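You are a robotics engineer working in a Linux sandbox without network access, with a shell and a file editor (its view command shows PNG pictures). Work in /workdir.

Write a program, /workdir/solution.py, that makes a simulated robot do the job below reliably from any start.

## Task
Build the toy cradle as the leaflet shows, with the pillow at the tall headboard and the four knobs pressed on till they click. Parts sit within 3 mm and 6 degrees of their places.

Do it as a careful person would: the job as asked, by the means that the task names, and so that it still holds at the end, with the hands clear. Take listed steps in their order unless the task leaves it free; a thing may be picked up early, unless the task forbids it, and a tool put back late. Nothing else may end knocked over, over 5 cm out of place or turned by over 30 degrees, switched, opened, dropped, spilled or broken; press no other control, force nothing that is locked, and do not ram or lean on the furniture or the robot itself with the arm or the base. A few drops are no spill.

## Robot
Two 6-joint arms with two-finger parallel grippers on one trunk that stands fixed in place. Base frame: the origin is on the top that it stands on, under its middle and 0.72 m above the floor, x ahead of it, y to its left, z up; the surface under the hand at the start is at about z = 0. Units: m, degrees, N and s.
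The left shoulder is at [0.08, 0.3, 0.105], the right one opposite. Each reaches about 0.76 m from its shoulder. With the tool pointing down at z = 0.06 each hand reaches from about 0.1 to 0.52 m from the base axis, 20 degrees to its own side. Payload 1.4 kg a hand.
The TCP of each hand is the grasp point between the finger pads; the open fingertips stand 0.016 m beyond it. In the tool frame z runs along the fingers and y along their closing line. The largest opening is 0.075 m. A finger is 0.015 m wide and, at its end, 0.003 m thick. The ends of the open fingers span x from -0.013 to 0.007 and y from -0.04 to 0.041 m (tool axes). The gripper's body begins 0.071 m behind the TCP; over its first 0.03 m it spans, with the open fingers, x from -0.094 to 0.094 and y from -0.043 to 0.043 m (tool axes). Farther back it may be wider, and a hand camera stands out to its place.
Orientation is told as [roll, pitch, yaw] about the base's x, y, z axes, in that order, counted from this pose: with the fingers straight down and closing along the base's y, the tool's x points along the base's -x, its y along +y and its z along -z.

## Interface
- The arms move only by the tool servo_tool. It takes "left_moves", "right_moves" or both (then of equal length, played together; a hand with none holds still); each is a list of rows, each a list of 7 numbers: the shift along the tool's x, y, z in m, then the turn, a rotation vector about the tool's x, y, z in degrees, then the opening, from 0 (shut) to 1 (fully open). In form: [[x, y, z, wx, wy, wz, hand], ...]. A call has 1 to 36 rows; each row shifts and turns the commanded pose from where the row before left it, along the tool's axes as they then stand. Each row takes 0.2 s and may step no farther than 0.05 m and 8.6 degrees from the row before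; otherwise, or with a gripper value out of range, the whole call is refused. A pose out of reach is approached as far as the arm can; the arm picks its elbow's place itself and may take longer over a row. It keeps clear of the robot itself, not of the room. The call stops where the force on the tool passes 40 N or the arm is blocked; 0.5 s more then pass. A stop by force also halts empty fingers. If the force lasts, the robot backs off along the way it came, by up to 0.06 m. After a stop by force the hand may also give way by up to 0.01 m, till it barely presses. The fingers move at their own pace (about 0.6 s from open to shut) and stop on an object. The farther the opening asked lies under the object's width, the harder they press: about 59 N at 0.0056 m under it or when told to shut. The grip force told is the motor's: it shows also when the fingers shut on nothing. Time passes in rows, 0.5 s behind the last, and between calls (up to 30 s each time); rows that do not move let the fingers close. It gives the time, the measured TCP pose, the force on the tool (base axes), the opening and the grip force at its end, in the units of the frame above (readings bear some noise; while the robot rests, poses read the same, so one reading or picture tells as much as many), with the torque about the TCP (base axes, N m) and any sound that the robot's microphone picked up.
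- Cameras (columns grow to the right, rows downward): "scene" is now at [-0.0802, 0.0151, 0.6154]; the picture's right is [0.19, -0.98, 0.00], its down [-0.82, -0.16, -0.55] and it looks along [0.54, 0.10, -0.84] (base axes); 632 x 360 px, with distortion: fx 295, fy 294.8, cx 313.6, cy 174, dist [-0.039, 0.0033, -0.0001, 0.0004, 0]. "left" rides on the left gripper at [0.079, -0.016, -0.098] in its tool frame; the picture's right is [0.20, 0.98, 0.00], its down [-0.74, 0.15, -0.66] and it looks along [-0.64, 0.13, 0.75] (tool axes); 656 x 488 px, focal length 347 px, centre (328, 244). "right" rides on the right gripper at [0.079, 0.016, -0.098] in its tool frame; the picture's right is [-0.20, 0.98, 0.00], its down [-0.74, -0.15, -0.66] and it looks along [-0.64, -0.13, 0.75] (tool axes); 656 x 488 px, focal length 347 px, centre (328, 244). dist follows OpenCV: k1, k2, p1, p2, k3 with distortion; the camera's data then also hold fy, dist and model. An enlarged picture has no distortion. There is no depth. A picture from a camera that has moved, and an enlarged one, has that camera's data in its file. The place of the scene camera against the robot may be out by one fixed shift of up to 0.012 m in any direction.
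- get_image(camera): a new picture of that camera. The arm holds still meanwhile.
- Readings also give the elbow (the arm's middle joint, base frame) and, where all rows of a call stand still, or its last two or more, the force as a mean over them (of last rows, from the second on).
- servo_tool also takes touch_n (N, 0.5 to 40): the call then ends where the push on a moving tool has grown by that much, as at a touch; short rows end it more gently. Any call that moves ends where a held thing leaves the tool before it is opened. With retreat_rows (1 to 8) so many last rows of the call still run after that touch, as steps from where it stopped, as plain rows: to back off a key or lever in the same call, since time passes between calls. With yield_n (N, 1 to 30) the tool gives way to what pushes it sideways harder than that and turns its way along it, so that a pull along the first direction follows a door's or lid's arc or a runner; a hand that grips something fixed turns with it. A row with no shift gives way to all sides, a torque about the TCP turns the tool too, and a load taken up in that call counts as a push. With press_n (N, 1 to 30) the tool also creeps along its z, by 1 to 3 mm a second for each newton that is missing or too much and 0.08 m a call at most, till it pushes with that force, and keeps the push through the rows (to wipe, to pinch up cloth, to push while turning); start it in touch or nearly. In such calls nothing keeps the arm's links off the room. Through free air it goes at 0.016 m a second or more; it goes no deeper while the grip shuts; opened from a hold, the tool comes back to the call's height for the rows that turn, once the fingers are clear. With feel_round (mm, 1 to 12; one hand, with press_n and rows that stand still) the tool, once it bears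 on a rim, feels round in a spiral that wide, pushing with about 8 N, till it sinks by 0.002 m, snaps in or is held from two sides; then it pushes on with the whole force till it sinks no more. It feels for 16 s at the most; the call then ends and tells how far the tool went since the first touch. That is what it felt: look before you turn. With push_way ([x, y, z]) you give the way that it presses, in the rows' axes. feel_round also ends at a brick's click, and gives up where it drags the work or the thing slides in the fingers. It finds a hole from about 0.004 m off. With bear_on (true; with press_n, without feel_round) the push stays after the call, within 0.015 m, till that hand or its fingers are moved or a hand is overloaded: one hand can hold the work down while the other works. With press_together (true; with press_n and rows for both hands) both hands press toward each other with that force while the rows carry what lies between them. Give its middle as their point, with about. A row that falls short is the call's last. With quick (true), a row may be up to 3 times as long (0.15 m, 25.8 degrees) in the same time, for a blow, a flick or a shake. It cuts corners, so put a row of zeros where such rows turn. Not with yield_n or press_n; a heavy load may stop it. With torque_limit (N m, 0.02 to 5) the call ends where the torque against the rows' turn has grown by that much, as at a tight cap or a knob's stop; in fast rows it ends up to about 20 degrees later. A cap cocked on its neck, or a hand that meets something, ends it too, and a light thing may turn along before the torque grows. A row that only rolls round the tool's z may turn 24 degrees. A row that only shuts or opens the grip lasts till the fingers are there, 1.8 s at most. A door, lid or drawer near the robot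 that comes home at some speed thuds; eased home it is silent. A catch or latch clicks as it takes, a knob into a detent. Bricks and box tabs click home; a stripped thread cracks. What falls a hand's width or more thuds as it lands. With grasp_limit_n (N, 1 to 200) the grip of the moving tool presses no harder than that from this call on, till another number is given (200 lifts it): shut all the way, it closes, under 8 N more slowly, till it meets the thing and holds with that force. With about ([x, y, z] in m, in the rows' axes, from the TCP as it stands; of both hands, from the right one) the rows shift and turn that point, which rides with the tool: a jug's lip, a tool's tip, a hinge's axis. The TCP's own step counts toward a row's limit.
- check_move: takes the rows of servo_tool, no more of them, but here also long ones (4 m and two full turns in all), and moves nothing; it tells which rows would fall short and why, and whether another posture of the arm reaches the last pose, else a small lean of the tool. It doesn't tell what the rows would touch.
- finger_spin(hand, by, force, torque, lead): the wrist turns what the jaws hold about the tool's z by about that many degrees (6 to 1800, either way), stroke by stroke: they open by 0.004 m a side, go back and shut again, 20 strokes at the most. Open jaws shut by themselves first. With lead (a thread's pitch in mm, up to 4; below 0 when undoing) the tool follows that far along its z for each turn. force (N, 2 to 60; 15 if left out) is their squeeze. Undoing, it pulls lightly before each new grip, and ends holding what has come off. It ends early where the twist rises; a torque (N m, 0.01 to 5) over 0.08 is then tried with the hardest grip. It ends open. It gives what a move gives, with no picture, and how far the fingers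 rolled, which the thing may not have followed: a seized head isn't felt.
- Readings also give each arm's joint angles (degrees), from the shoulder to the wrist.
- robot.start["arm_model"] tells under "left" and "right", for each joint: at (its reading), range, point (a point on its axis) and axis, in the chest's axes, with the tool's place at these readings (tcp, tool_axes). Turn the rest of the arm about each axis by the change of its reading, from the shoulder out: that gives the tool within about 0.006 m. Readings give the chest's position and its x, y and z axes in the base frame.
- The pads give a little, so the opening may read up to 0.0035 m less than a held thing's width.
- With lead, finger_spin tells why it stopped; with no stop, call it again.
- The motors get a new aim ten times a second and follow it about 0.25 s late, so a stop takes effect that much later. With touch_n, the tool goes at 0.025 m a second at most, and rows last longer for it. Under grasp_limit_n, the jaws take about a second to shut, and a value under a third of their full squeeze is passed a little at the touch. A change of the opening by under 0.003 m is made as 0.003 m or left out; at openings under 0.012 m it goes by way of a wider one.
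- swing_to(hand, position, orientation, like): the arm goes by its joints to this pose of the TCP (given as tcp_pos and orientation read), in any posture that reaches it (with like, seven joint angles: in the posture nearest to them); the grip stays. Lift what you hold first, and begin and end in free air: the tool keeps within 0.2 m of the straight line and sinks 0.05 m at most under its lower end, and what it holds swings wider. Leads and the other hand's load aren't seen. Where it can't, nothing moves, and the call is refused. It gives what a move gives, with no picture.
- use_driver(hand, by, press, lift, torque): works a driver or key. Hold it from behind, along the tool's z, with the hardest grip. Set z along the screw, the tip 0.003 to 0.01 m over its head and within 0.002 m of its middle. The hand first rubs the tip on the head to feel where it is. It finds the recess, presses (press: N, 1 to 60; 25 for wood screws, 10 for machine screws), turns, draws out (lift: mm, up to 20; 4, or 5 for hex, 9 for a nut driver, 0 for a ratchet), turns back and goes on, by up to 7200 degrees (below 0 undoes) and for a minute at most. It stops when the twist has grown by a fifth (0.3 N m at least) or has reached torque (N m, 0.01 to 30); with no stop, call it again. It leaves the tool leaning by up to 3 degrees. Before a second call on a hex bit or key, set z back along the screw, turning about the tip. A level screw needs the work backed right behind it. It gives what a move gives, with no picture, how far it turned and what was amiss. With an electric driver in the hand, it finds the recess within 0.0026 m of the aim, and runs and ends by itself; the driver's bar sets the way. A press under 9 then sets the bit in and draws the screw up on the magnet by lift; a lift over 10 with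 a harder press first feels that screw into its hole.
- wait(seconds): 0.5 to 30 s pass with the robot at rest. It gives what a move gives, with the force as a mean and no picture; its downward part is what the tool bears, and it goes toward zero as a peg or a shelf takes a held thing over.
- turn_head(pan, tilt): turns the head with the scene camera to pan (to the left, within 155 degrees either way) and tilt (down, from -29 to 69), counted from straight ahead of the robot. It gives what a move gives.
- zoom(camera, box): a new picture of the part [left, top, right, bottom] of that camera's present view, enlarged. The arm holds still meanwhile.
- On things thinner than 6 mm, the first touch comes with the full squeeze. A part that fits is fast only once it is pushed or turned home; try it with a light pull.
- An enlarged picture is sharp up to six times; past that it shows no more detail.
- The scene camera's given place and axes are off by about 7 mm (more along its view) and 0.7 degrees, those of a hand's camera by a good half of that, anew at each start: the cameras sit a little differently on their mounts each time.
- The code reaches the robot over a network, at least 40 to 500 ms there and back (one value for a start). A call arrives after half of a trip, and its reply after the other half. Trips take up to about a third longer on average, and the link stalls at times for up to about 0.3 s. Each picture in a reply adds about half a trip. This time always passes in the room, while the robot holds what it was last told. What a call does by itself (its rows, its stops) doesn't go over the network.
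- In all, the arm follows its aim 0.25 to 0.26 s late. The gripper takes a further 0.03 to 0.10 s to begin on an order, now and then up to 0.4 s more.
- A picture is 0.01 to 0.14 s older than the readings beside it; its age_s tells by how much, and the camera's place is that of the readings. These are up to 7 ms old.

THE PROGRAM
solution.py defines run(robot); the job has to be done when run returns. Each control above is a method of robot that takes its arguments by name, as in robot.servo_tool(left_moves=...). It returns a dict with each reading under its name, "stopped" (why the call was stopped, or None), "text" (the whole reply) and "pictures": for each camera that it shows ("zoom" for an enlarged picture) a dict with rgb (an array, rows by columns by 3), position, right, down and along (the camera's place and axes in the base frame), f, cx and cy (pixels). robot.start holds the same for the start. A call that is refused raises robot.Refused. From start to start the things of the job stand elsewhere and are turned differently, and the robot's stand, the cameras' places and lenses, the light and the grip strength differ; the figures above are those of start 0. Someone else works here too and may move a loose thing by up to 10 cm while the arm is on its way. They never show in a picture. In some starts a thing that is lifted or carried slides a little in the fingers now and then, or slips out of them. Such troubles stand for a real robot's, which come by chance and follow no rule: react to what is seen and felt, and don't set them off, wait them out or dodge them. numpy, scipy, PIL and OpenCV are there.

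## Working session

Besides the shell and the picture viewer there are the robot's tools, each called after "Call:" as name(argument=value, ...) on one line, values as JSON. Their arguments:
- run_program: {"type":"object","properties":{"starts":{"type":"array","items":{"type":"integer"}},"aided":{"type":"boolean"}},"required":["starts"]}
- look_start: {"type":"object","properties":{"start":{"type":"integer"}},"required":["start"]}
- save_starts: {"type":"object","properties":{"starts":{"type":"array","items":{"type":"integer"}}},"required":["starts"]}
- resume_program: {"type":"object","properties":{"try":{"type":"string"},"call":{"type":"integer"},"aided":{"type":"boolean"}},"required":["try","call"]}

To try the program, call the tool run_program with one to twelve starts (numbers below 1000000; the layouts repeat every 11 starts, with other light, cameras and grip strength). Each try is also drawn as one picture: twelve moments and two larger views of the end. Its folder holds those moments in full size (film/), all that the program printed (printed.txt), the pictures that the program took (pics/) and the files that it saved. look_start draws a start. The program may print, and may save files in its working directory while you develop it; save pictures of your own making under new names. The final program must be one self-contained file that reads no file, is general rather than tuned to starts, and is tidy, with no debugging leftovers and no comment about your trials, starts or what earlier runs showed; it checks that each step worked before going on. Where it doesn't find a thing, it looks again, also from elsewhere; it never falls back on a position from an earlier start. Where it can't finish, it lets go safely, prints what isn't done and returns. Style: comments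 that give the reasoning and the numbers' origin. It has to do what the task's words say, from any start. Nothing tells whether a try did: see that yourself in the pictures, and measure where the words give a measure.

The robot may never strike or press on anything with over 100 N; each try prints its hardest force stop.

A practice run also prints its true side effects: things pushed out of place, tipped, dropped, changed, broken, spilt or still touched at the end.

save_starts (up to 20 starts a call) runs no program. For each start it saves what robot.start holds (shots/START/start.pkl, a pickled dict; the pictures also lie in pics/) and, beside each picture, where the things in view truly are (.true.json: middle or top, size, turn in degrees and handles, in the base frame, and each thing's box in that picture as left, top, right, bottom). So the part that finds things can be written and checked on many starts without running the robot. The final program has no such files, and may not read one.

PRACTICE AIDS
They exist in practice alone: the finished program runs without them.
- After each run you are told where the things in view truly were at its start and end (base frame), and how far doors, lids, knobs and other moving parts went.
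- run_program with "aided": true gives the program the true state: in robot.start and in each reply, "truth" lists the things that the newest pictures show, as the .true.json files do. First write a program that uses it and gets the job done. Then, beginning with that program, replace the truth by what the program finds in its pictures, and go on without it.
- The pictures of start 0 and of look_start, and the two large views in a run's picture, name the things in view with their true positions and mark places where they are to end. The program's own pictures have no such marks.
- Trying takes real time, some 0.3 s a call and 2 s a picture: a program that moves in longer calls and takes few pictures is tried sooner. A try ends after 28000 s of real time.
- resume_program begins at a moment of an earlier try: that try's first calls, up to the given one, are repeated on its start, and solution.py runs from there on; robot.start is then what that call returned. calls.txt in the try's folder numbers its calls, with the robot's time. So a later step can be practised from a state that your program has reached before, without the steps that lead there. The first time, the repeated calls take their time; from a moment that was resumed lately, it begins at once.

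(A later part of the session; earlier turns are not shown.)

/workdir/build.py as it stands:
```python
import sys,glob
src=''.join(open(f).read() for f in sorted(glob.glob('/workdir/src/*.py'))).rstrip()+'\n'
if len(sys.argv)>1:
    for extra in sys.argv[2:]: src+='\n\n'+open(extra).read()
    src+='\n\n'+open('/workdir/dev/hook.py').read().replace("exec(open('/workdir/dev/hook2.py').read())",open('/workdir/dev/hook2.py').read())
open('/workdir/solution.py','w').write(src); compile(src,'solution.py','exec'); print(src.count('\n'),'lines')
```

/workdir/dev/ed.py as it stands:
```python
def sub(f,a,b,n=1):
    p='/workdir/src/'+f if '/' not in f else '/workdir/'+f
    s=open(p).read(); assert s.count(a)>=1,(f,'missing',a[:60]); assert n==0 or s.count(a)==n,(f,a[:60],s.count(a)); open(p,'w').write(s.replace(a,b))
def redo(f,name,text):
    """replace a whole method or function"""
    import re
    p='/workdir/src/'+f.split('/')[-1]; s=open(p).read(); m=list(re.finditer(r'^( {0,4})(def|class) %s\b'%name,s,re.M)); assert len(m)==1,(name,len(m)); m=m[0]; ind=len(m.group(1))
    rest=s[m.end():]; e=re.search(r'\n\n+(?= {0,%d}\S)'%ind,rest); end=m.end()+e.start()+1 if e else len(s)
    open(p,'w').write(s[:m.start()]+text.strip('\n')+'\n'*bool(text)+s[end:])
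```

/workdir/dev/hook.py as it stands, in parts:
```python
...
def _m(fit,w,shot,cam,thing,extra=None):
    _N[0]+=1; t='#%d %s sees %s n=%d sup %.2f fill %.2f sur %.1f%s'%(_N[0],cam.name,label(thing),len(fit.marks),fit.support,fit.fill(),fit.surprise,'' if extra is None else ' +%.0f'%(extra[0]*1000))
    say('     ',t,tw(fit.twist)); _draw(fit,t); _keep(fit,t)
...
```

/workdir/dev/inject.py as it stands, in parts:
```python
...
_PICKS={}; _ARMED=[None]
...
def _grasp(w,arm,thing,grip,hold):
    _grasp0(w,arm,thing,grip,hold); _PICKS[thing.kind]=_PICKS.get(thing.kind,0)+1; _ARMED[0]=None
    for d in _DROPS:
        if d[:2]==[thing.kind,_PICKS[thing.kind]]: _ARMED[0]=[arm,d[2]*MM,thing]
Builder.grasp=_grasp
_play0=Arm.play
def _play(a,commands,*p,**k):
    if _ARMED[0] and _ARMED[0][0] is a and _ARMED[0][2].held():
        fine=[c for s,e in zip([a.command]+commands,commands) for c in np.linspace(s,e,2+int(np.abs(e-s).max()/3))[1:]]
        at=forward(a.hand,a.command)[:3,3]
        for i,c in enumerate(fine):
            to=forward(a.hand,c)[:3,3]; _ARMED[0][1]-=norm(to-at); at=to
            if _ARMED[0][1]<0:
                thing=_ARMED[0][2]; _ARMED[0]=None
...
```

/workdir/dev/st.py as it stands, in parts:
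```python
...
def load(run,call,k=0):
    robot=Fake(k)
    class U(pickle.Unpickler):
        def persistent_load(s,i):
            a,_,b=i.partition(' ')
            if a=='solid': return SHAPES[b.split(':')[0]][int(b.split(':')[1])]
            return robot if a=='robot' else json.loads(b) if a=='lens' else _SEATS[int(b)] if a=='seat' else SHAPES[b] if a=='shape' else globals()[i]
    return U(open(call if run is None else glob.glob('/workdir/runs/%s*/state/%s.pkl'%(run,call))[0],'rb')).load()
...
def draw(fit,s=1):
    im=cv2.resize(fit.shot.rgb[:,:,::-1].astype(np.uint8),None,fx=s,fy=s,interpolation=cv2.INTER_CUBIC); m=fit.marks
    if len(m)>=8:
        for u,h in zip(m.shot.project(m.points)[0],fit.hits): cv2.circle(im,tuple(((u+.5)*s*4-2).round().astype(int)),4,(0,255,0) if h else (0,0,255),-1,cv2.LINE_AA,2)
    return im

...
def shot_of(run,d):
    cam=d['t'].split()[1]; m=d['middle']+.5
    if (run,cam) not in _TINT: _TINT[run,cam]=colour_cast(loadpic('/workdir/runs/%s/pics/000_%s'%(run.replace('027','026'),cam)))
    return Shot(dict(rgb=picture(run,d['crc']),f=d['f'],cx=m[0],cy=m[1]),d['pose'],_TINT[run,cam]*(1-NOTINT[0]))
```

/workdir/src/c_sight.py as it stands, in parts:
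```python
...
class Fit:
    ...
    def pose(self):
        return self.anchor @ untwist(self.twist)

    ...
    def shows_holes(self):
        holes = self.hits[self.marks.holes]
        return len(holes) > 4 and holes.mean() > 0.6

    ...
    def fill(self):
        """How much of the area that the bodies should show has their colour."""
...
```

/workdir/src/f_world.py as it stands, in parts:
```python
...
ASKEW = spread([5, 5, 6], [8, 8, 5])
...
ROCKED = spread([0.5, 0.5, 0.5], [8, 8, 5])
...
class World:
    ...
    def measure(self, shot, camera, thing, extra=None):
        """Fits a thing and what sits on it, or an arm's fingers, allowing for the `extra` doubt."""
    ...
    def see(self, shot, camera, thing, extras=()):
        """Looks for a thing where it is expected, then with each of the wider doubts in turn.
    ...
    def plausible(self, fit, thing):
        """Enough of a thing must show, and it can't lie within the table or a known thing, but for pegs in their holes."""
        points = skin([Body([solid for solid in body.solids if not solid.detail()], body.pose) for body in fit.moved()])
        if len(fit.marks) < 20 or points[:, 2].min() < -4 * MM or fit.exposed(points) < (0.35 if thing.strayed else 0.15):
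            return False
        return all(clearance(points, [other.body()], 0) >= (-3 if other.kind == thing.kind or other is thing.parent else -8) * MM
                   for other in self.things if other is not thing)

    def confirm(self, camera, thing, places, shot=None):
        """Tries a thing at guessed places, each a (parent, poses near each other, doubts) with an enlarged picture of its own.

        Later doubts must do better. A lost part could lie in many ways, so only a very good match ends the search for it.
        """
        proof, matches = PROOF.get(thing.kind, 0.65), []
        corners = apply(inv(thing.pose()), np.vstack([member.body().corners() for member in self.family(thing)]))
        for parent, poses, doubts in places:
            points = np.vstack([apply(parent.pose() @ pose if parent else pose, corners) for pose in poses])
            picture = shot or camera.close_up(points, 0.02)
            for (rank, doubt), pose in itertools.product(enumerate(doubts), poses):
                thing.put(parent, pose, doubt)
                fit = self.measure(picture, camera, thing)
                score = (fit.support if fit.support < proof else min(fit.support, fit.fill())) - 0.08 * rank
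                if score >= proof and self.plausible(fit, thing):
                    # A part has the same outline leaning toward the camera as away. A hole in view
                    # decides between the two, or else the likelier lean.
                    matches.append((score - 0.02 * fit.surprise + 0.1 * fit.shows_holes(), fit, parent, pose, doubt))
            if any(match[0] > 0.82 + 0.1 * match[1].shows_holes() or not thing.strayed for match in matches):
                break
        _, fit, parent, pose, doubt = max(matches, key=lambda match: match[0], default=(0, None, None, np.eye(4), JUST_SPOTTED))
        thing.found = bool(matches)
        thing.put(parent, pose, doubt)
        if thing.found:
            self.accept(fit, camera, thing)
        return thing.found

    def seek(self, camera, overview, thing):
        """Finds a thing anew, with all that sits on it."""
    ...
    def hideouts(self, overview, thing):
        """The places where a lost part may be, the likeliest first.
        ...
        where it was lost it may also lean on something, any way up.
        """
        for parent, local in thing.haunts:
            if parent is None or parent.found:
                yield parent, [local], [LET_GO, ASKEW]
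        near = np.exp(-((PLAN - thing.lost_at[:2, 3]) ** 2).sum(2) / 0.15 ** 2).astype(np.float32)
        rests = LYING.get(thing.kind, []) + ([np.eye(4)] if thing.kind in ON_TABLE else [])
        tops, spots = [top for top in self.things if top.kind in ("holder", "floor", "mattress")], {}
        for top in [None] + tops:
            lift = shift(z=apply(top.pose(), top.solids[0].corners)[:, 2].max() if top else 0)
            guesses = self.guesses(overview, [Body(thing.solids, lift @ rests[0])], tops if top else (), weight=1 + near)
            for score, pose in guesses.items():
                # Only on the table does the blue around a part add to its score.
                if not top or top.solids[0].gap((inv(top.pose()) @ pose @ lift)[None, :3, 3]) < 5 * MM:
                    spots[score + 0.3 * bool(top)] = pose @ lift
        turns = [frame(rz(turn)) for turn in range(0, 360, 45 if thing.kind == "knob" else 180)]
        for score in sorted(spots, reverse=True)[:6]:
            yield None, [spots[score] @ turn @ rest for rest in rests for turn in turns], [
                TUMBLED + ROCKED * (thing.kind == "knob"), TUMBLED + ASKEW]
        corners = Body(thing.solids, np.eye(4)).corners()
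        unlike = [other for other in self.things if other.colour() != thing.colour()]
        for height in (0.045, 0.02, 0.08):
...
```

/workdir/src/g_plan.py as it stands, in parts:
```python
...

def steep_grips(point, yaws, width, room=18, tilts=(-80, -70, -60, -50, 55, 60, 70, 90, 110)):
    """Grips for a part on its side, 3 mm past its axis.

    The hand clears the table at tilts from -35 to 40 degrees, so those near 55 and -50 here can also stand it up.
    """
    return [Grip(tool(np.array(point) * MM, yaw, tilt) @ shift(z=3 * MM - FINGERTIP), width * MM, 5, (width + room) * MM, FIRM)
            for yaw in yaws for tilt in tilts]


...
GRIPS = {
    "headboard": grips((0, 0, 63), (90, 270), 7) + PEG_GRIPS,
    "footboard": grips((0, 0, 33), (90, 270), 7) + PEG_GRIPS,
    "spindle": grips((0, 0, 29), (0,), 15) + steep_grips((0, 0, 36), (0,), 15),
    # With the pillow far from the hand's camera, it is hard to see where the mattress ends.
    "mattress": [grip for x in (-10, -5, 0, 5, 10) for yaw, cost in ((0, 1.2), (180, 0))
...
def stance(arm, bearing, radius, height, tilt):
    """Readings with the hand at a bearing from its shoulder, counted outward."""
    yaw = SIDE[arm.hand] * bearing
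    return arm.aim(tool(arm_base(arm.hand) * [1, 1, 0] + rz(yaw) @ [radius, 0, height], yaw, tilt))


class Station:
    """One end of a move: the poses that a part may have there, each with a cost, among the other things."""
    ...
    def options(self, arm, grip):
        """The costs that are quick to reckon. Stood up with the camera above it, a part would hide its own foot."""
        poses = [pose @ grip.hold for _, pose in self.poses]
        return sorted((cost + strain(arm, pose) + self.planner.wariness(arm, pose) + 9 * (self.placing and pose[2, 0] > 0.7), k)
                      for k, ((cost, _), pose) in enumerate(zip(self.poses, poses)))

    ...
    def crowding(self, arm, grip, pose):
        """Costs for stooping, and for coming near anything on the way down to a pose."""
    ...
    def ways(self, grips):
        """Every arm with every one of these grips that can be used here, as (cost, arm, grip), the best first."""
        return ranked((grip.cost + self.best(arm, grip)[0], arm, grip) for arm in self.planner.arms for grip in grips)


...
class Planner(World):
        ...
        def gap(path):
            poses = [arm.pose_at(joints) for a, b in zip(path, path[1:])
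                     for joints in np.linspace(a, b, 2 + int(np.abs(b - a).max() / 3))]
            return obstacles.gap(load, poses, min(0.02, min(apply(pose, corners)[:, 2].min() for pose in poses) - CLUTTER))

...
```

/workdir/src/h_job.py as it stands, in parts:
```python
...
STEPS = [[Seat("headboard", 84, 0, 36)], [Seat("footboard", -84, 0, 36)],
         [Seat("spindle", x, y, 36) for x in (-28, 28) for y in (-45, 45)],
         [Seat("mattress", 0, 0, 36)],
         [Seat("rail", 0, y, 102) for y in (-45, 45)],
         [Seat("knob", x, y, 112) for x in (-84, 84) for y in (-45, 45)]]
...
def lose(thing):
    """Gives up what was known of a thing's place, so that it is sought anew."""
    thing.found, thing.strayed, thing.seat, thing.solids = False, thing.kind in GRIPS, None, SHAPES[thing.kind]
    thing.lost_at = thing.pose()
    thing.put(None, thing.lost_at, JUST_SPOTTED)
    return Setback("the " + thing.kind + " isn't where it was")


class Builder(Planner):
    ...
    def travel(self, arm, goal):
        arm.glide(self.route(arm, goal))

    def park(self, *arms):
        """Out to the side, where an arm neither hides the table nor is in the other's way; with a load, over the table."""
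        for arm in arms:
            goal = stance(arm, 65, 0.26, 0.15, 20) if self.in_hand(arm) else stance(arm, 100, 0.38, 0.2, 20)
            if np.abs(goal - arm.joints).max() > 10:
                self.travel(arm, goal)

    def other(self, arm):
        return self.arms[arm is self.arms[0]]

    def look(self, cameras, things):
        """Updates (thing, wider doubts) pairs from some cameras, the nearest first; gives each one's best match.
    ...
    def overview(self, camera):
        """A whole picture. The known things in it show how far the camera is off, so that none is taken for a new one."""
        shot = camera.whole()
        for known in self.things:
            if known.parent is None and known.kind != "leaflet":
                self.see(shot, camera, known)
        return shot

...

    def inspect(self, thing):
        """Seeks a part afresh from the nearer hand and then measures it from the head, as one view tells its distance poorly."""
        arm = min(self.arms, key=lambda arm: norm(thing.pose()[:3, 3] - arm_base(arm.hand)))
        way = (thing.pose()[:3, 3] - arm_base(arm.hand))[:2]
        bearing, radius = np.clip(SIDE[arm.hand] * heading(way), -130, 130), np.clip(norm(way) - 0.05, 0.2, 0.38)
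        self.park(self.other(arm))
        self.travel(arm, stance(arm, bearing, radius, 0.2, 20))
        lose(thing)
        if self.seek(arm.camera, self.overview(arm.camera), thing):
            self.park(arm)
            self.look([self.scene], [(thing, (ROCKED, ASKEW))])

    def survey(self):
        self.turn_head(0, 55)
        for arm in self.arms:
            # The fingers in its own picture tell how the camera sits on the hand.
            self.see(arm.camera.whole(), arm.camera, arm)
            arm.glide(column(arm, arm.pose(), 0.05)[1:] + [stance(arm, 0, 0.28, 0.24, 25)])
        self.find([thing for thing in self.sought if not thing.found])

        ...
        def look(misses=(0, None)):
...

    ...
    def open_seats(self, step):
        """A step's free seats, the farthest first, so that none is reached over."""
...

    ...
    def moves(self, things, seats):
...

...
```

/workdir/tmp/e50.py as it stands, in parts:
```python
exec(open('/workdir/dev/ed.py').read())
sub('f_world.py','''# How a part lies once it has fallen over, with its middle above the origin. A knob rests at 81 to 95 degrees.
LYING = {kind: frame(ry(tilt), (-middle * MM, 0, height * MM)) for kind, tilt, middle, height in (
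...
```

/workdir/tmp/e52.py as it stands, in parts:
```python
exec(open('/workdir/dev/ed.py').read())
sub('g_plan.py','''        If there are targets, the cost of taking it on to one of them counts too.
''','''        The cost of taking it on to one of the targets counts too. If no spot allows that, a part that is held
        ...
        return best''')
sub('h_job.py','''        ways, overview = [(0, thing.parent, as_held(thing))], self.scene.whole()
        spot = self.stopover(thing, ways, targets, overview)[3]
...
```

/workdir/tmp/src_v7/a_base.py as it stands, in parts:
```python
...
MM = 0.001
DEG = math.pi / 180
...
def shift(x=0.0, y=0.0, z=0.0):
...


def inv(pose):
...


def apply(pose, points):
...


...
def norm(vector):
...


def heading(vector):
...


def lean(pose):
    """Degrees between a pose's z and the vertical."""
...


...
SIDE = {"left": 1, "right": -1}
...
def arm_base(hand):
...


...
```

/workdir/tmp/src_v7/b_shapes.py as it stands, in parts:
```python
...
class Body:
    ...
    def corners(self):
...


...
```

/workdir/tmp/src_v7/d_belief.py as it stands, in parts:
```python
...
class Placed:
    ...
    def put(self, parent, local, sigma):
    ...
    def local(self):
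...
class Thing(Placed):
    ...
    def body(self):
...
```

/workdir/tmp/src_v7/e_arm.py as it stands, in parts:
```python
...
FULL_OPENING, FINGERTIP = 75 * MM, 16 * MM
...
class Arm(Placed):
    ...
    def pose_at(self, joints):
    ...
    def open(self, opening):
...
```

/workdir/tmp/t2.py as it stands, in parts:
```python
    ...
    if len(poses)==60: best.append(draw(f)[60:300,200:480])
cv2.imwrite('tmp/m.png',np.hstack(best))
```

```bash
cd /workdir && cat > tmp/e53.py <<'E'
exec(open('/workdir/dev/ed.py').read())
sub('f_world.py','''        for top in [None] + tops:
            lift = shift(z=apply(top.pose(), top.solids[0].corners)[:, 2].max() if top else 0)
''','''        levels = [(None, 0)] + [(top, apply(top.pose(), top.solids[0].corners)[:, 2].max()) for top in tops]
        # A rail is long enough to lie across the tops of the boards.
        levels += [(top, 0.1) for top in tops if (top.kind, thing.kind) == ("floor", "rail")]
        for top, level in levels:
            lift = shift(z=level)
''')
sub('f_world.py','''top.solids[0].gap((inv(top.pose()) @ pose @ lift)[None, :3, 3]) < 5 * MM:''','''(np.abs((inv(top.pose()) @ pose)[:2, 3]) < top.solids[0].high[:2] + 5 * MM).all():''')
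sub('g_plan.py','''steep_grips((0, 0, 36), (0,), 15),''','''steep_grips((0, 0, 36), (0,), 15)
    + [grip for z in (3, 63) for grip in steep_grips((0, 0, z), (0,), 14, 10, (-110, -90, -70, 70, 90, 110), 8)],''')
sub('g_plan.py','''tilts=(-80, -70, -60, -50, 55, 60, 70, 90, 110)):''','''tilts=(-80, -70, -60, -50, 55, 60, 70, 90, 110), cost=5):''')
sub('g_plan.py','''width * MM, 5, (width + room)''','''width * MM, cost, (width + room)''')
redo('h_job.py','inspect','''
    def inspect(self, thing):
        """Seeks a part afresh from the nearer hand and then measures it from the head, as one view tells its distance poorly."""
        place = thing.body().corners().mean(0)
        arm = min(self.arms, key=lambda arm: norm(place - arm_base(arm.hand)))
        bearing = np.clip(SIDE[arm.hand] * heading(place - arm_base(arm.hand)), -130, 130)

        def squint(joints):
            seen = apply(inv(arm.pose_at(joints) @ arm.camera.local()), place)
            return norm(seen[:2]) / seen[2] if seen[2] > 0 else math.inf

        self.park(self.other(arm))
        self.travel(arm, min((stance(arm, bearing, radius, 0.19, tilt) for radius, tilt in ((0.19, 0), (0.28, 15), (0.38, 30))),
                             key=squint))
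        lose(thing)
        if self.seek(arm.camera, self.overview(arm.camera), thing):
            self.park(arm)
            self.look([self.scene], [(thing, (ROCKED, ASKEW))])
''')
E
python3 tmp/e53.py; cat > tmp/t6.py <<'E'
exec(open('/workdir/dev/off.py').read()); exec(open('/workdir/dev/st.py').read())
def gg(g): h=g.hold; return '%.0f@%s'%(math.acos(np.clip(-h[2,2],-1,1))/DEG*(1 if h[2,0]<0 else -1),(apply(h,[0,0,FINGERTIP])*1000).round())
run='043_start46'; w=load(run,468); t=[t for t in w.sought if t.kind=='rail' and not t.seat][0]; w.tried=[]
o=shot_of(run,load(None,'/workdir/runs/%s/fits/297.pkl'%run)); o.pose=w.scene.pose()
z=shot_of(run,load(None,'/workdir/runs/%s/fits/315.pkl'%run))
print(w.confirm(w.scene,t,w.hideouts(o,t),z),t.pose()[:3,3],lean(t.pose()))
s=Station(w,t,t.pose(),False); print([('%.1f'%c,a.hand,gg(g)) for c,a,g in s.ways(GRIPS['rail'])][:6]); print([m.cost for m in w.moves([t],w.open_seats(STEPS[4]))])
run='043_start47'; w=load(run,279 if glob.glob('runs/043_start47/state/279.pkl') else 229); w.tried=[]
t=[t for t in w.sought if t.kind=='spindle' and not t.seat][0]; print(t.found,t.pose()[:3,3],t.pose()[:3,2])
s=Station(w,t,t.pose(),False); print([('%.1f'%c,a.hand,gg(g)) for c,a,g in s.ways(GRIPS['spindle'])][:6])
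for arm in w.arms:
  for g in GRIPS['spindle']:
    for c,k in s.options(arm,g)[:3]:
      cr=np.array(list(s.crowding(arm,g,s.poses[k][1]@g.hold))) if c<1e9 else [1e9]
      if cr[0]<1e9: print(arm.hand,gg(g),'%.1f'%c,cr)
E
python3 tmp/t6.py | head -40
```

```text
True [0.26 0.07 0.08] 135.44882669248662
[]
[inf]
True [0.23 0.19 0.01] [-0.98  0.21  0.  ]
[]
left -80@[-3.  0. 35.] 0.1 [ 0. inf inf  0.  0.]
left -70@[-3.  0. 35.] 0.2 [ 0. inf inf  0.  0.]
left -60@[-3.  0. 35.] 0.5 [0.22  inf  inf 0.   0.  ]
left -50@[-2.  0. 34.] 1.5 [2.6 inf inf 0.  0. ]
left -110@[-3.  0.  4.] 0.1 [ 0. inf  0.  0.  0.]
left -90@[-3.  0.  3.] 0.0 [0.    inf 1.71 0.   0.  ]
left -90@[-3.  0.  3.] 0.2 [0.    inf 2.67 0.1  0.  ]
left -90@[-3.  0.  3.] 0.3 [0.    inf 0.   0.06 0.  ]
left -70@[-3.  0.  2.] 0.1 [ 0. inf inf  0.  0.]
left -110@[-3.  0. 64.] 0.0 [ 0. inf inf  0.  0.]
left -90@[-3.  0. 63.] 0.1 [ 0. inf inf  0.  0.]
left -90@[-3.  0. 63.] 0.2 [0.    inf  inf 0.01 0.  ]
left -90@[-3.  0. 63.] 0.3 [0.    inf  inf 0.01 0.  ]
left -70@[-3.  0. 62.] 0.3 [ 0. inf inf  0.  0.]
right -90@[-3.  0.  3.] 1.4 [0.    inf 0.   0.06 0.  ]
right -90@[-3.  0. 63.] 1.6 [0.    inf 0.   0.01 0.  ]
right 90@[ 3.  0. 63.] 1.6 [0.    inf 0.   0.06 0.  ]
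```

```bash
cd /workdir && cat > tmp/e54.py <<'E'
exec(open('/workdir/dev/ed.py').read())
sub('g_plan.py','''steep_grips((0, 0, 36), (0,), 15)
    + [grip for z in (3, 63) for grip in steep_grips((0, 0, z), (0,), 14, 10, (-110, -90, -70, 70, 90, 110), 8)],''','''steep_grips((0, 0, 36), (0,), 15),''')
sub('g_plan.py','''tilts=(-80, -70, -60, -50, 55, 60, 70, 90, 110), cost=5):''','''tilts=(-80, -70, -60, -50, 55, 60, 70, 90, 110)):''')
sub('g_plan.py','''width * MM, cost, (width + room)''','''width * MM, 5, (width + room)''')
E
python3 tmp/e54.py; cat > tmp/t6.py <<'E'
exec(open('/workdir/dev/off.py').read()); exec(open('/workdir/dev/st.py').read())
run='043_start46'; w=load(run,468); t=[t for t in w.sought if t.kind=='rail' and not t.seat][0]; w.tried=[]
o=shot_of(run,load(None,'/workdir/runs/%s/fits/297.pkl'%run)); o.pose=w.scene.pose()
z=shot_of(run,load(None,'/workdir/runs/%s/fits/315.pkl'%run)); ims=[]
for parent,poses,doubts in w.hideouts(o,t):
    R=[]
    for d in doubts:
      for P in poses:
        t.put(parent,P,d); f=w.measure(z,w.scene,t); R.append((f.support*(len(f.marks)>30),f))
    R.sort(key=lambda r:-r[0]); f=R[0][1]; print(len(poses),poses[0][:3,3],[round(r[0],2) for r in R[:5]],'n',len(f.marks),'fill %.2f'%f.fill(),f.pose[:3,3],'%.0f'%lean(f.pose),len(f.marks)>8 and (w.plausible(f,t),f.shows_holes()))
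    if R[0][0]>.65: ims.append(draw(f))
cv2.imwrite('tmp/m.png',np.vstack([np.hstack((ims+[ims[0]*0]*4)[i:i+2]) for i in (0,2)]))
E
python3 tmp/t6.py | head -40
```

```text
2 [0.24 0.08 0.04] [0.11, 0.09, 0.07, 0.0] n 45 fill 0.25 [0.24 0.11 0.04] 4 (False, np.False_)
2 [0.22 0.08 0.05] [0.63, 0.62, 0.56, 0.55] n 86 fill 0.87 [0.23 0.08 0.06] 11 (True, np.False_)
2 [0.19 0.08 0.1 ] [0.65, 0.44, 0.43, 0.43] n 111 fill 0.90 [0.19 0.08 0.1 ] 4 (True, np.False_)
2 [0.25 0.06 0.1 ] [0.81, 0.72, 0.58, 0.44] n 113 fill 1.00 [0.24 0.07 0.09] 7 (True, np.True_)
2 [0.28 0.07 0.05] [0.59, 0.55, 0.47, 0.47] n 95 fill 1.00 [0.29 0.07 0.05] 0 (True, np.False_)
2 [0.28 0.07 0.04] [0.0, 0.0, 0.0, 0.0] n 1 fill 1.00 [0.28 0.07 0.04] 0 False
60 [0.28 0.07 0.05] [0.81, 0.74, 0.65, 0.5, 0.42] n 42 fill 0.73 [0.27 0.07 0.05] 101 (False, False)
60 [0.3  0.07 0.03] [0.02, 0.02, 0.0, 0.0, 0.0] n 49 fill 0.00 [0.29 0.07 0.02] 150 (False, False)
60 [0.26 0.06 0.09] [0.85, 0.81, 0.78, 0.73, 0.73] n 82 fill 1.00 [0.26 0.07 0.08] 135 (True, False)
```

View /workdir/tmp/m.png

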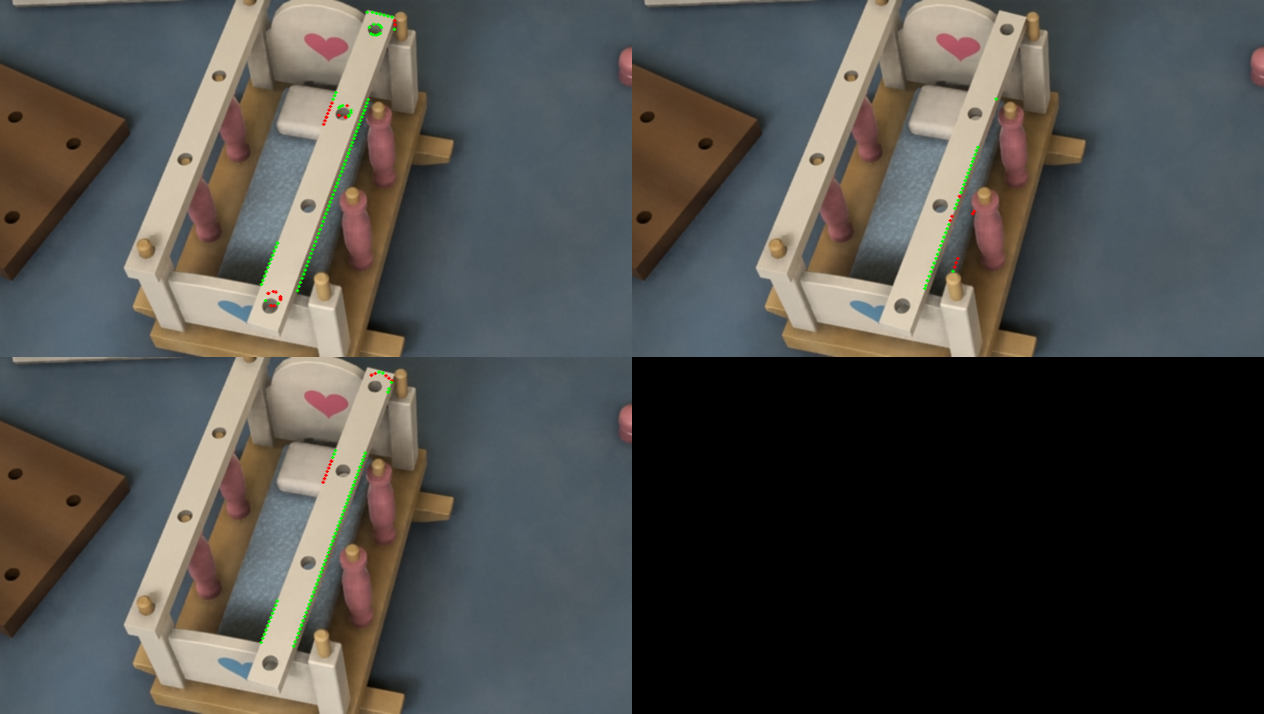

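```bash
cd /workdir && cat > tmp/e55.py <<'E'
exec(open('/workdir/dev/ed.py').read())
sub('f_world.py','''                    # A part has the same outline leaning toward the camera as away. A hole in view
                    # decides between the two, or else the likelier lean.
                    matches.append((score - 0.02 * fit.surprise + 0.1 * fit.shows_holes(), fit, parent, pose, doubt))
''','''                    # A part has the same outline leaning toward the camera as away; a hole in view decides, or else
                    # the likelier lean. And the more poses are tried, the more easily one matches by chance.
                    score += 0.1 * fit.shows_holes() - 0.02 * (fit.surprise + math.log(len(poses)))
                    matches.append((score, fit, parent, pose, doubt))
''')
sub('f_world.py','match[0] > 0.82 + 0.1','match[0] > 0.8 + 0.1')
E
python3 tmp/e55.py; cat > tmp/t6.py <<'E'
exec(open('/workdir/dev/off.py').read()); exec(open('/workdir/dev/st.py').read())
def gg(g): h=g.hold; return '%.0f@%s'%(math.acos(np.clip(-h[2,2],-1,1))/DEG*(1 if h[2,0]<0 else -1),(apply(h,[0,0,FINGERTIP])*1000).round())
run='043_start46'; w=load(run,468); t=[t for t in w.sought if t.kind=='rail' and not t.seat][0]; w.tried=[]
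o=shot_of(run,load(None,'/workdir/runs/%s/fits/297.pkl'%run)); o.pose=w.scene.pose()
z=shot_of(run,load(None,'/workdir/runs/%s/fits/315.pkl'%run))
print(w.confirm(w.scene,t,w.hideouts(o,t),z),t.pose()[:3,3]*1000,lean(t.pose()))
for i in range(2): print(w.see(z,w.scene,t,(ROCKED,ASKEW)),t.pose()[:3,3]*1000,lean(t.pose()))
s=Station(w,t,t.pose(),False); print([('%.1f'%c,a.hand,gg(g)) for c,a,g in s.ways(GRIPS['rail'])][:6]); print([m.cost for m in w.moves([t],w.open_seats(STEPS[4]))])
E
python3 tmp/t6.py | head -40; cat dev/inject.json
```

```text
True [241.72  66.72  94.84] 6.8595295347694565
0.9203539823008849 [237.61  66.37  99.63] 6.873491528265498
0.9203539823008849 [237.24  66.29 100.13] 6.8390170093511
[('1.6', 'left', '10@[0. 0. 3.]'), ('1.6', 'left', '10@[0. 0. 3.]'), ('1.7', 'left', '-0@[0. 0. 3.]'), ('1.7', 'left', '-0@[0. 0. 3.]'), ('1.9', 'left', '20@[0. 0. 4.]'), ('1.9', 'left', '20@[0. 0. 4.]')]
[np.float64(1.9818816505173062)]
{"44":[["mattress",1,60],["rail",1,200],["knob",1,70]],"45":[["mattress",1,250],["knob",2,250]],"46":[["rail",2,350],["knob",1,120],["spindle",2,70]],
"47":[["spindle",3,200],["rail",1,80]],"48":[["footboard",1,200],["knob",3,300]],"49":[["spindle",1,80],["mattress",1,120],["knob",4,180]]}
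```

```bash
cd /workdir && python3 - <<'E'
s=open('dev/inject.py').read()
s=s.replace("""        if d[:2]==[thing.kind,_PICKS[thing.kind]]: _ARMED[0]=[arm,d[2]*MM,thing]
Builder.grasp=_grasp""","""        if d[:2]==[thing.kind,_PICKS[thing.kind]]:
            if d[2]>0: _ARMED[0]=[arm,d[2]*MM,thing]
            else: _LATE[0]=[arm,-d[2]*MM,thing]
Builder.grasp=_grasp
_LATE=[None]; _desc0=Builder.descend
def _desc(w,arm,*a):
    # negative distances count from the end of the carry
    if _LATE[0] and _LATE[0][2].parent is arm: _ARMED[0]=_LATE[0]; _LATE[0]=None
    return _desc0(w,arm,*a)
Builder.descend=_desc""")
open('dev/inject.py','w').write(s)
import json
json.dump({"30":[["knob",1,40],["knob",4,-60]],"32":[["rail",1,-60],["knob",2,-40]],"33":[["knob",1,-80],["knob",4,70]],"34":[["rail",2,60],["knob",3,-100]],"35":[["knob",2,100],["knob",5,-50]],"36":[["rail",2,-80],["knob",1,25]]},open('dev/inject.json','w'))
E
python3 build.py dev dev/inject.py; ls dev/resume.txt
```

```text
2269 lines
ls: cannot access 'dev/resume.txt': No such file or directory
```

Call:
run_program(starts=[30,32,33,34,35,36], aided=true)

```text
start 30: the program ran to its end; ended at 2466 s after 910 calls; force stops 0; side effects: none; picture: runs/045_start30/film.png
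truly, at the start (base frame, m): cradle floor middle [0.34, 0.11, 0.018], turned 92.0 degrees; headboard middle [0.335, 0.409, 0.054], turned -86.0 degrees; footboard middle [0.339, 0.359, 0.053], turned -86.0 degrees; spindle middle [0.312, 0.307, 0.048], turned -86.0 degrees; spindle middle [0.372, 0.311, 0.048], turned -86.0 degrees; spindle middle [0.315, 0.261, 0.048], turned -86.0 degrees; spindle middle [0.375, 0.265, 0.048], turned -86.0 degrees; cradle mattress middle [0.407, -0.217, 0.013], turned 118.0 degrees; cradle rail middle [0.116, 0.15, 0.005], turned 76.0 degrees; cradle rail middle [0.109, -0.07, 0.005], turned -83.0 degrees; cradle knob middle [0.171, -0.059, 0.012], turned 35.0 degrees; cradle knob middle [0.227, -0.192, 0.012], turned 55.0 degrees; cradle knob middle [0.295, -0.304, 0.012], turned 11.0 degrees; cradle knob middle [0.449, -0.331, 0.012], turned 127.0 degrees; peg holder middle [0.34, 0.338, 0.008], turned -86.0 degrees; soother middle [0.388, 0.49, 0.015], turned -90.0 degrees
truly, at the end (base frame, m): cradle floor middle [0.339, 0.11, 0.018], turned 92.0 degrees; headboard middle [0.336, 0.194, 0.074], turned -87.0 degrees; footboard middle [0.343, 0.026, 0.073], turned -88.0 degrees; spindle middle [0.293, 0.137, 0.068], turned -133.0 degrees; spindle middle [0.386, 0.084, 0.068], turned -118.0 degrees; spindle middle [0.383, 0.14, 0.068], turned -103.0 degrees; spindle middle [0.295, 0.08, 0.068], turned -117.0 degrees; cradle mattress middle [0.339, 0.11, 0.049], turned -88.0 degrees; cradle rail middle [0.294, 0.109, 0.107], turned 92.0 degrees; cradle rail middle [0.384, 0.113, 0.107], turned -88.0 degrees; cradle knob middle [0.298, 0.024, 0.124], turned -64.0 degrees; cradle knob middle [0.373, 0.194, 0.127], turned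 104.0 degrees; cradle knob middle [0.295, -0.304, 0.012], turned 11.0 degrees; cradle knob middle [0.449, -0.331, 0.012], turned 127.0 degrees; right doll leg middle [0.22, 0.555, 0.016], turned -90.0 degrees; left doll leg middle [0.296, 0.555, 0.016], turned -90.0 degrees
CRASH RuntimeError('dev limit')

start 32: the program ran to its end; ended at 1641 s after 721 calls; force stops 0; side effects: none; picture: runs/045_start32/film.png
truly, at the start (base frame, m): cradle floor middle [0.201, 0.088, 0.018], turned -14.0 degrees; footboard middle [0.246, 0.376, 0.053], turned -68.0 degrees; spindle middle [0.237, 0.318, 0.048], turned -68.0 degrees; spindle middle [0.293, 0.341, 0.048], turned -68.0 degrees; spindle middle [0.255, 0.275, 0.048], turned -68.0 degrees; spindle middle [0.31, 0.298, 0.048], turned -68.0 degrees; cradle mattress middle [0.426, -0.136, 0.013], turned 94.0 degrees; cradle rail middle [0.228, -0.149, 0.005], turned -16.0 degrees; cradle rail middle [0.216, -0.061, 0.005], turned -16.0 degrees; cradle knob middle [0.421, 0.003, 0.012], turned -118.0 degrees; cradle knob middle [0.234, -0.219, 0.012], turned 11.0 degrees; cradle knob middle [0.458, -0.276, 0.012], turned -149.0 degrees; cradle knob middle [0.302, -0.326, 0.012], turned -142.0 degrees; peg holder middle [0.254, 0.356, 0.008], turned -68.0 degrees; soother middle [0.388, 0.49, 0.015], turned -90.0 degrees; parts holder middle [0.388, 0.555, 0.006], turned -90.0 degrees
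truly, at the end (base frame, m): cradle floor middle [0.201, 0.088, 0.018], turned -13.0 degrees; headboard middle [0.119, 0.107, 0.074], turned 167.0 degrees; footboard middle [0.283, 0.069, 0.073], turned 167.0 degrees; spindle middle [0.164, 0.05, 0.068], turned -88.0 degrees; spindle middle [0.184, 0.138, 0.068], turned -133.0 degrees; spindle middle [0.219, 0.037, 0.068], turned -88.0 degrees; spindle middle [0.239, 0.126, 0.068], turned -88.0 degrees; cradle mattress middle [0.202, 0.089, 0.049], turned -13.0 degrees; cradle rail middle [0.191, 0.044, 0.107], turned -13.0 degrees; cradle rail middle [0.211, 0.131, 0.107], turned -13.0 degrees; cradle knob middle [0.293, 0.113, 0.124], turned -100.0 degrees; cradle knob middle [0.109, 0.063, 0.124], turned 117.0 degrees; cradle knob middle [0.273, 0.025, 0.124], turned -86.0 degrees; cradle knob middle [0.129, 0.151, 0.124], turned -52.0 degrees; right doll leg middle [0.22, 0.555, 0.016], turned -90.0 degrees; left doll leg middle [0.296, 0.555, 0.016], turned -90.0 degrees
The cradle is built.

start 33: the program ran to its end; ended at 1904 s after 746 calls; force stops 0; side effects: none; picture: runs/045_start33/film.png
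truly, at the start (base frame, m): cradle floor middle [0.342, 0.091, 0.018], turned -1.0 degrees; headboard middle [0.299, 0.378, 0.054], turned -103.0 degrees; footboard middle [0.288, 0.33, 0.053], turned -103.0 degrees; spindle middle [0.248, 0.287, 0.048], turned -103.0 degrees; spindle middle [0.306, 0.274, 0.048], turned -103.0 degrees; spindle middle [0.238, 0.243, 0.048], turned -103.0 degrees; spindle middle [0.296, 0.229, 0.048], turned -103.0 degrees; cradle mattress middle [0.378, -0.371, 0.013], turned -5.0 degrees; cradle rail middle [0.163, 0.007, 0.005], turned 52.0 degrees; cradle rail middle [0.197, -0.204, 0.005], turned 67.0 degrees; cradle knob middle [0.367, -0.189, 0.012], turned 168.0 degrees; cradle knob middle [0.314, -0.223, 0.012], turned -59.0 degrees; cradle knob middle [0.427, -0.188, 0.012], turned 143.0 degrees; cradle knob middle [0.322, -0.271, 0.012], turned -168.0 degrees; peg holder middle [0.283, 0.309, 0.008], turned -103.0 degrees; soother middle [0.438, 0.44, 0.015], turned -90.0 degrees
truly, at the end (base frame, m): cradle floor middle [0.342, 0.091, 0.018], turned -2.0 degrees; headboard middle [0.258, 0.094, 0.074], turned 179.0 degrees; footboard middle [0.426, 0.089, 0.073], turned 178.0 degrees; spindle middle [0.312, 0.048, 0.068], turned 163.0 degrees; spindle middle [0.368, 0.046, 0.068], turned -167.0 degrees; spindle middle [0.315, 0.137, 0.068], turned -77.0 degrees; spindle middle [0.371, 0.136, 0.068], turned -122.0 degrees; cradle mattress middle [0.342, 0.091, 0.049], turned -2.0 degrees; cradle rail middle [0.341, 0.047, 0.107], turned -2.0 degrees; cradle rail middle [0.343, 0.136, 0.107], turned 178.0 degrees; cradle knob middle [0.427, 0.134, 0.124], turned -159.0 degrees; cradle knob middle [0.257, 0.049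, 0.124], turned -21.0 degrees; cradle knob middle [0.425, 0.044, 0.124], turned 172.0 degrees; cradle knob middle [0.259, 0.139, 0.124], turned -95.0 degrees; right doll leg middle [0.27, 0.505, 0.016], turned -90.0 degrees; left doll leg middle [0.346, 0.505, 0.016], turned -90.0 degrees
The cradle is built.

start 34: the program ran to its end; ended at 1980 s after 835 calls; force stops 0; side effects: none; picture: runs/045_start34/film.png
truly, at the start (base frame, m): cradle floor middle [0.273, -0.191, 0.018], turned 0.0 degrees; headboard middle [0.206, 0.078, 0.054], turned -122.0 degrees; footboard middle [0.179, 0.036, 0.053], turned -122.0 degrees; spindle middle [0.127, 0.01, 0.048], turned -122.0 degrees; spindle middle [0.177, -0.023, 0.048], turned -122.0 degrees; spindle middle [0.102, -0.029, 0.048], turned -122.0 degrees; spindle middle [0.152, -0.061, 0.048], turned -122.0 degrees; cradle mattress middle [0.59, -0.474, 0.013], turned -7.0 degrees; cradle rail middle [0.415, -0.138, 0.005], turned 97.0 degrees; cradle rail middle [0.262, -0.396, 0.005], turned 9.0 degrees; cradle knob middle [0.337, -0.343, 0.012], turned -24.0 degrees; cradle knob middle [0.391, -0.42, 0.012], turned 62.0 degrees; steel weight middle [0.388, 0.28, 0.025], turned -90.0 degrees; steel weight middle [0.388, 0.32, 0.025], turned -90.0 degrees; voice drum middle [0.388, 0.235, 0.025], turned -90.0 degrees; parts holder middle [0.388, 0.255, 0.006], turned -90.0 degrees
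truly, at the end (base frame, m): cradle floor middle [0.273, -0.191, 0.018], turned 0.0 degrees; headboard middle [0.189, -0.191, 0.074], turned 180.0 degrees; footboard middle [0.357, -0.191, 0.073], turned 180.0 degrees; spindle middle [0.301, -0.236, 0.068], turned 180.0 degrees; spindle middle [0.301, -0.146, 0.068], turned -165.0 degrees; spindle middle [0.245, -0.236, 0.068], turned 151.0 degrees; spindle middle [0.245, -0.146, 0.068], turned -150.0 degrees; cradle mattress middle [0.273, -0.192, 0.049], turned 0.0 degrees; cradle rail middle [0.273, -0.146, 0.107], turned 0.0 degrees; cradle rail middle [0.272, -0.236, 0.107], turned 0.0 degrees; cradle knob middle [0.189, -0.236, 0.124], turned -19.0 degrees; cradle knob middle [0.189, -0.146, 0.124], turned 136.0 degrees; cradle knob middle [0.357, -0.146, 0.124], turned 111.0 degrees; cradle knob middle [0.357, -0.236, 0.124], turned -35.0 degrees; doll head middle [0.228, 0.675, 0.03], turned -90.0 degrees; doll back middle [0.228, 0.775, 0.012], turned -90.0 degrees
The cradle is built.

start 35: the program ran to its end; ended at 2095 s after 817 calls; force stops 0; side effects: none; picture: runs/045_start35/film.png
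truly, at the start (base frame, m): cradle floor middle [0.254, 0.09, 0.018], turned 168.0 degrees; headboard middle [0.35, 0.382, 0.054], turned -117.0 degrees; footboard middle [0.327, 0.337, 0.053], turned -117.0 degrees; spindle middle [0.278, 0.306, 0.048], turned -117.0 degrees; spindle middle [0.332, 0.279, 0.048], turned -117.0 degrees; spindle middle [0.257, 0.265, 0.048], turned -117.0 degrees; spindle middle [0.311, 0.238, 0.048], turned -117.0 degrees; cradle mattress middle [0.555, -0.224, 0.013], turned -161.0 degrees; cradle rail middle [0.168, -0.132, 0.005], turned -132.0 degrees; cradle rail middle [0.273, -0.125, 0.005], turned -90.0 degrees; cradle knob middle [0.377, -0.121, 0.012], turned 40.0 degrees; cradle knob middle [0.385, -0.165, 0.012], turned -118.0 degrees; cradle knob middle [0.325, -0.151, 0.012], turned -126.0 degrees; cradle knob middle [0.352, -0.238, 0.012], turned 15.0 degrees; peg holder middle [0.318, 0.318, 0.008], turned -117.0 degrees; soother middle [0.388, 0.49, 0.015], turned -90.0 degrees
truly, at the end (base frame, m): cradle floor middle [0.254, 0.091, 0.018], turned 168.0 degrees; headboard middle [0.336, 0.073, 0.074], turned 168.0 degrees; footboard middle [0.172, 0.109, 0.073], turned 168.0 degrees; spindle middle [0.236, 0.141, 0.068], turned -162.0 degrees; spindle middle [0.291, 0.128, 0.068], turned -147.0 degrees; spindle middle [0.218, 0.053, 0.068], turned -117.0 degrees; spindle middle [0.272, 0.041, 0.068], turned -163.0 degrees; cradle mattress middle [0.255, 0.092, 0.049], turned 168.0 degrees; cradle rail middle [0.263, 0.134, 0.107], turned -12.0 degrees; cradle rail middle [0.245, 0.047, 0.107], turned -12.0 degrees; cradle knob middle [0.163, 0.065, 0.124], turned -65.0 degrees; cradle knob middle [0.182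, 0.153, 0.124], turned -69.0 degrees; cradle knob middle [0.346, 0.117, 0.124], turned -105.0 degrees; cradle knob middle [0.327, 0.029, 0.124], turned 46.0 degrees; right doll leg middle [0.22, 0.555, 0.016], turned -90.0 degrees; left doll leg middle [0.296, 0.555, 0.016], turned -90.0 degrees
The cradle is built.

start 36: the program ran to its end; ended at 1674 s after 649 calls; force stops 0; side effects: none; picture: runs/045_start36/film.png
truly, at the start (base frame, m): cradle floor middle [0.26, 0.126, 0.018], turned -165.0 degrees; headboard middle [0.315, 0.417, 0.054], turned -111.0 degrees; footboard middle [0.297, 0.371, 0.053], turned -111.0 degrees; spindle middle [0.251, 0.335, 0.048], turned -111.0 degrees; spindle middle [0.307, 0.313, 0.048], turned -111.0 degrees; spindle middle [0.235, 0.292, 0.048], turned -111.0 degrees; spindle middle [0.291, 0.27, 0.048], turned -111.0 degrees; cradle mattress middle [0.528, -0.276, 0.013], turned -57.0 degrees; cradle rail middle [0.191, -0.129, 0.005], turned -114.0 degrees; cradle rail middle [0.453, -0.087, 0.005], turned -116.0 degrees; cradle knob middle [0.337, -0.108, 0.012], turned 158.0 degrees; cradle knob middle [0.336, -0.224, 0.012], turned -38.0 degrees; cradle knob middle [0.365, -0.164, 0.012], turned -60.0 degrees; cradle knob middle [0.292, -0.276, 0.012], turned 29.0 degrees; peg holder middle [0.29, 0.351, 0.008], turned -111.0 degrees; soother middle [0.438, 0.49, 0.015], turned -90.0 degrees
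truly, at the end (base frame, m): cradle floor middle [0.26, 0.126, 0.018], turned -165.0 degrees; headboard middle [0.179, 0.104, 0.074], turned -165.0 degrees; footboard middle [0.342, 0.148, 0.073], turned -165.0 degrees; spindle middle [0.222, 0.163, 0.068], turned 150.0 degrees; spindle middle [0.299, 0.09, 0.068], turned -166.0 degrees; spindle middle [0.245, 0.075, 0.068], turned -105.0 degrees; spindle middle [0.276, 0.177, 0.068], turned -135.0 degrees; cradle mattress middle [0.26, 0.126, 0.049], turned 15.0 degrees; cradle rail middle [0.249, 0.17, 0.107], turned 15.0 degrees; cradle rail middle [0.272, 0.083, 0.107], turned -165.0 degrees; cradle knob middle [0.33, 0.191, 0.124], turned -157.0 degrees; cradle knob middle [0.353, 0.104, 0.124], turned -8.0 degrees; cradle knob middle [0.168, 0.148, 0.124], turned -17.0 degrees; cradle knob middle [0.191, 0.061, 0.124], turned 102.0 degrees; right doll leg middle [0.27, 0.555, 0.016], turned -90.0 degrees; left doll leg middle [0.346, 0.555, 0.016], turned -90.0 degrees
The cradle is built.
```

```bash
cd /workdir; cp -r src tmp/src_v8; ./sm 045
```

```text
== 045_start30 hfssssmrrk worst misfit 0.42 snaps 1 ['910 END clock 2464.7 cpu 728']
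    95 !! home_in Setback the footboard has slid in the fingers  < FIT footboard [-84. 0.
    325 !! fit_in Setback the mattress has slid in the fingers  < FIT mattress [ 0.
    474 NOTE drop knob (184.0 -59.0 24.1 yaw 0.7 lean 0.2) < PICK knob left cost
    476 !! fetch Setback the held thing left the tool  < PICK knob left cost
    526 !! check_seat Setback the knob doesn't sit right  < FIT knob [-84. 45.
    580 NOTE drop knob (388.3 197.0 166.2 yaw 47.8 lean 0.6) < FIT knob [ 84.
    582 !! settle Setback the held thing left the tool  < FIT knob [ 84.
    602 !! seize Setback the knob isn't where it was  < PICK knob left cost
    627 !! seize Setback the knob isn't where it was  < PICK knob left cost
    648 !! seize Setback the knob isn't where it was  < PICK knob left cost
    669 !! seize Setback the knob isn't where it was  < PICK knob left cost
    690 !! seize Setback the knob isn't where it was  < PICK knob left cost
    711 !! seize Setback the knob isn't where it was  < PICK knob left cost
== 045_start32 hfssssmrrkkkk worst misfit 0.56 snaps 4 ['721 END clock 1640.5 cpu 57']
    22 !! seize Setback the headboard has moved  < PICK headboard left cost
    29 !! seize Setback the headboard has moved  < PICK headboard left cost
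    58 !! fit_in Setback the cradle has moved  < FIT headboard [84. 0.
    68 !! fit_in Setback the cradle has moved  < FIT headboard [84. 0.
    108 !! seize Setback the footboard has moved  < PICK footboard left cost
    114 !! seize Setback the footboard has moved  < PICK footboard left cost
    181 >> servo_tool stopped in row 24 (left hand): the held thing left the tool; the commanded pose is now the measured one ['stopped in row 24 (left hand): the held thing < PICK spindle left cost
    181 !! fetch Setback stopped in row 24 (left hand): the held thing left the tool; the commanded pose is now the measured one  < PICK spindle left cost
    447 NOTE drop rail (201.0 129.6 139.9 yaw 167.6 lean 0.3) < FIT rail [ 0.
    449 !! fit_in Setback the held thing left the tool  < FIT rail [ 0.
    579 NOTE drop knob (261.6 26.1 154.3 yaw 62.6 lean 0.3) < FIT knob [-84. 45.
    581 !! settle Setback the held thing left the tool  < FIT knob [-84. 45.
== 045_start33 hfssssmrrkkkk worst misfit 0.37 snaps 4 ['746 END clock 1903.7 cpu 54']
    337 !! check_seat Setback the mattress doesn't sit right  < FIT mattress [ 0.
    500 NOTE drop knob (429.7 131.6 168.0 yaw 43.8 lean 0.5) < FIT knob [-84. -45.
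    502 !! settle Setback the held thing left the tool  < FIT knob [-84. -45.
    612 NOTE drop knob (320.2 -223.4 61.2 yaw -0.1 lean 0.3) < PICK knob right cost
    614 !! fetch Setback the held thing left the tool  < PICK knob right cost
== 045_start34 hfssssmrrkkkk worst misfit 0.35 snaps 4 ['835 END clock 1979.5 cpu 58']
    96 !! fit_in Setback the headboard didn't find its seat  < FIT headboard [84. 0.
    170 !! fit_in Setback the headboard didn't find its seat  < FIT headboard [84. 0.
    177 SETDOWN headboard (262.0 -60.0 11.0 yaw 180.0 lean 0.0) < SETDOWN headboard (262.0 -60.0
    568 NOTE drop rail (413.4 -133.1 40.6 yaw 97.3 lean 0.4) < PICK rail right cost
    570 !! fetch Setback the held thing left the tool  < PICK rail right cost
    749 NOTE drop knob (186.3 -232.9 143.6 yaw -0.1 lean 0.2) < FIT knob [ 84.
    751 !! fit_in Setback the held thing left the tool  < FIT knob [ 84.
== 045_start35 hfssssmrrkkkk worst misfit 0.47 snaps 4 ['817 END clock 2094.1 cpu 86']
    17 seek mattress False (0.0 0.0 0.0 yaw 0.0 lean 0.0) < 
    359 !! check_seat Setback the mattress doesn't sit right  < FIT mattress [ 0.
    393 !! seize Setback the rail isn't where it was  < PICK rail left cost
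    568 NOTE drop knob (379.6 -113.3 82.2 yaw 1.2 lean 0.3) < PICK knob right cost
    570 !! fetch Setback the held thing left the tool  < PICK knob right cost
    599 SETDOWN knob (230.6 459.0 9.4 yaw 30.0 lean 87.0) < SETDOWN knob (230.6 459.0
    654 !! check_seat Setback the knob doesn't sit right  < FIT knob [-84. -45.
== 045_start36 hfssssmrrkkkk worst misfit 0.44 snaps 4 ['649 END clock 1673.1 cpu 48']
    392 !! seize Setback the rail isn't where it was  < PICK rail right cost
    426 NOTE drop rail (272.6 78.9 138.1 yaw 15.0 lean 0.8) < FIT rail [ 0.
    428 !! settle Setback the held thing left the tool  < FIT rail [ 0.
    453 NOTE drop knob (334.9 -112.3 1.8 yaw -0.0 lean 0.1) < PICK knob left cost
    455 !! fetch Setback the held thing left the tool  < PICK knob left cost
```

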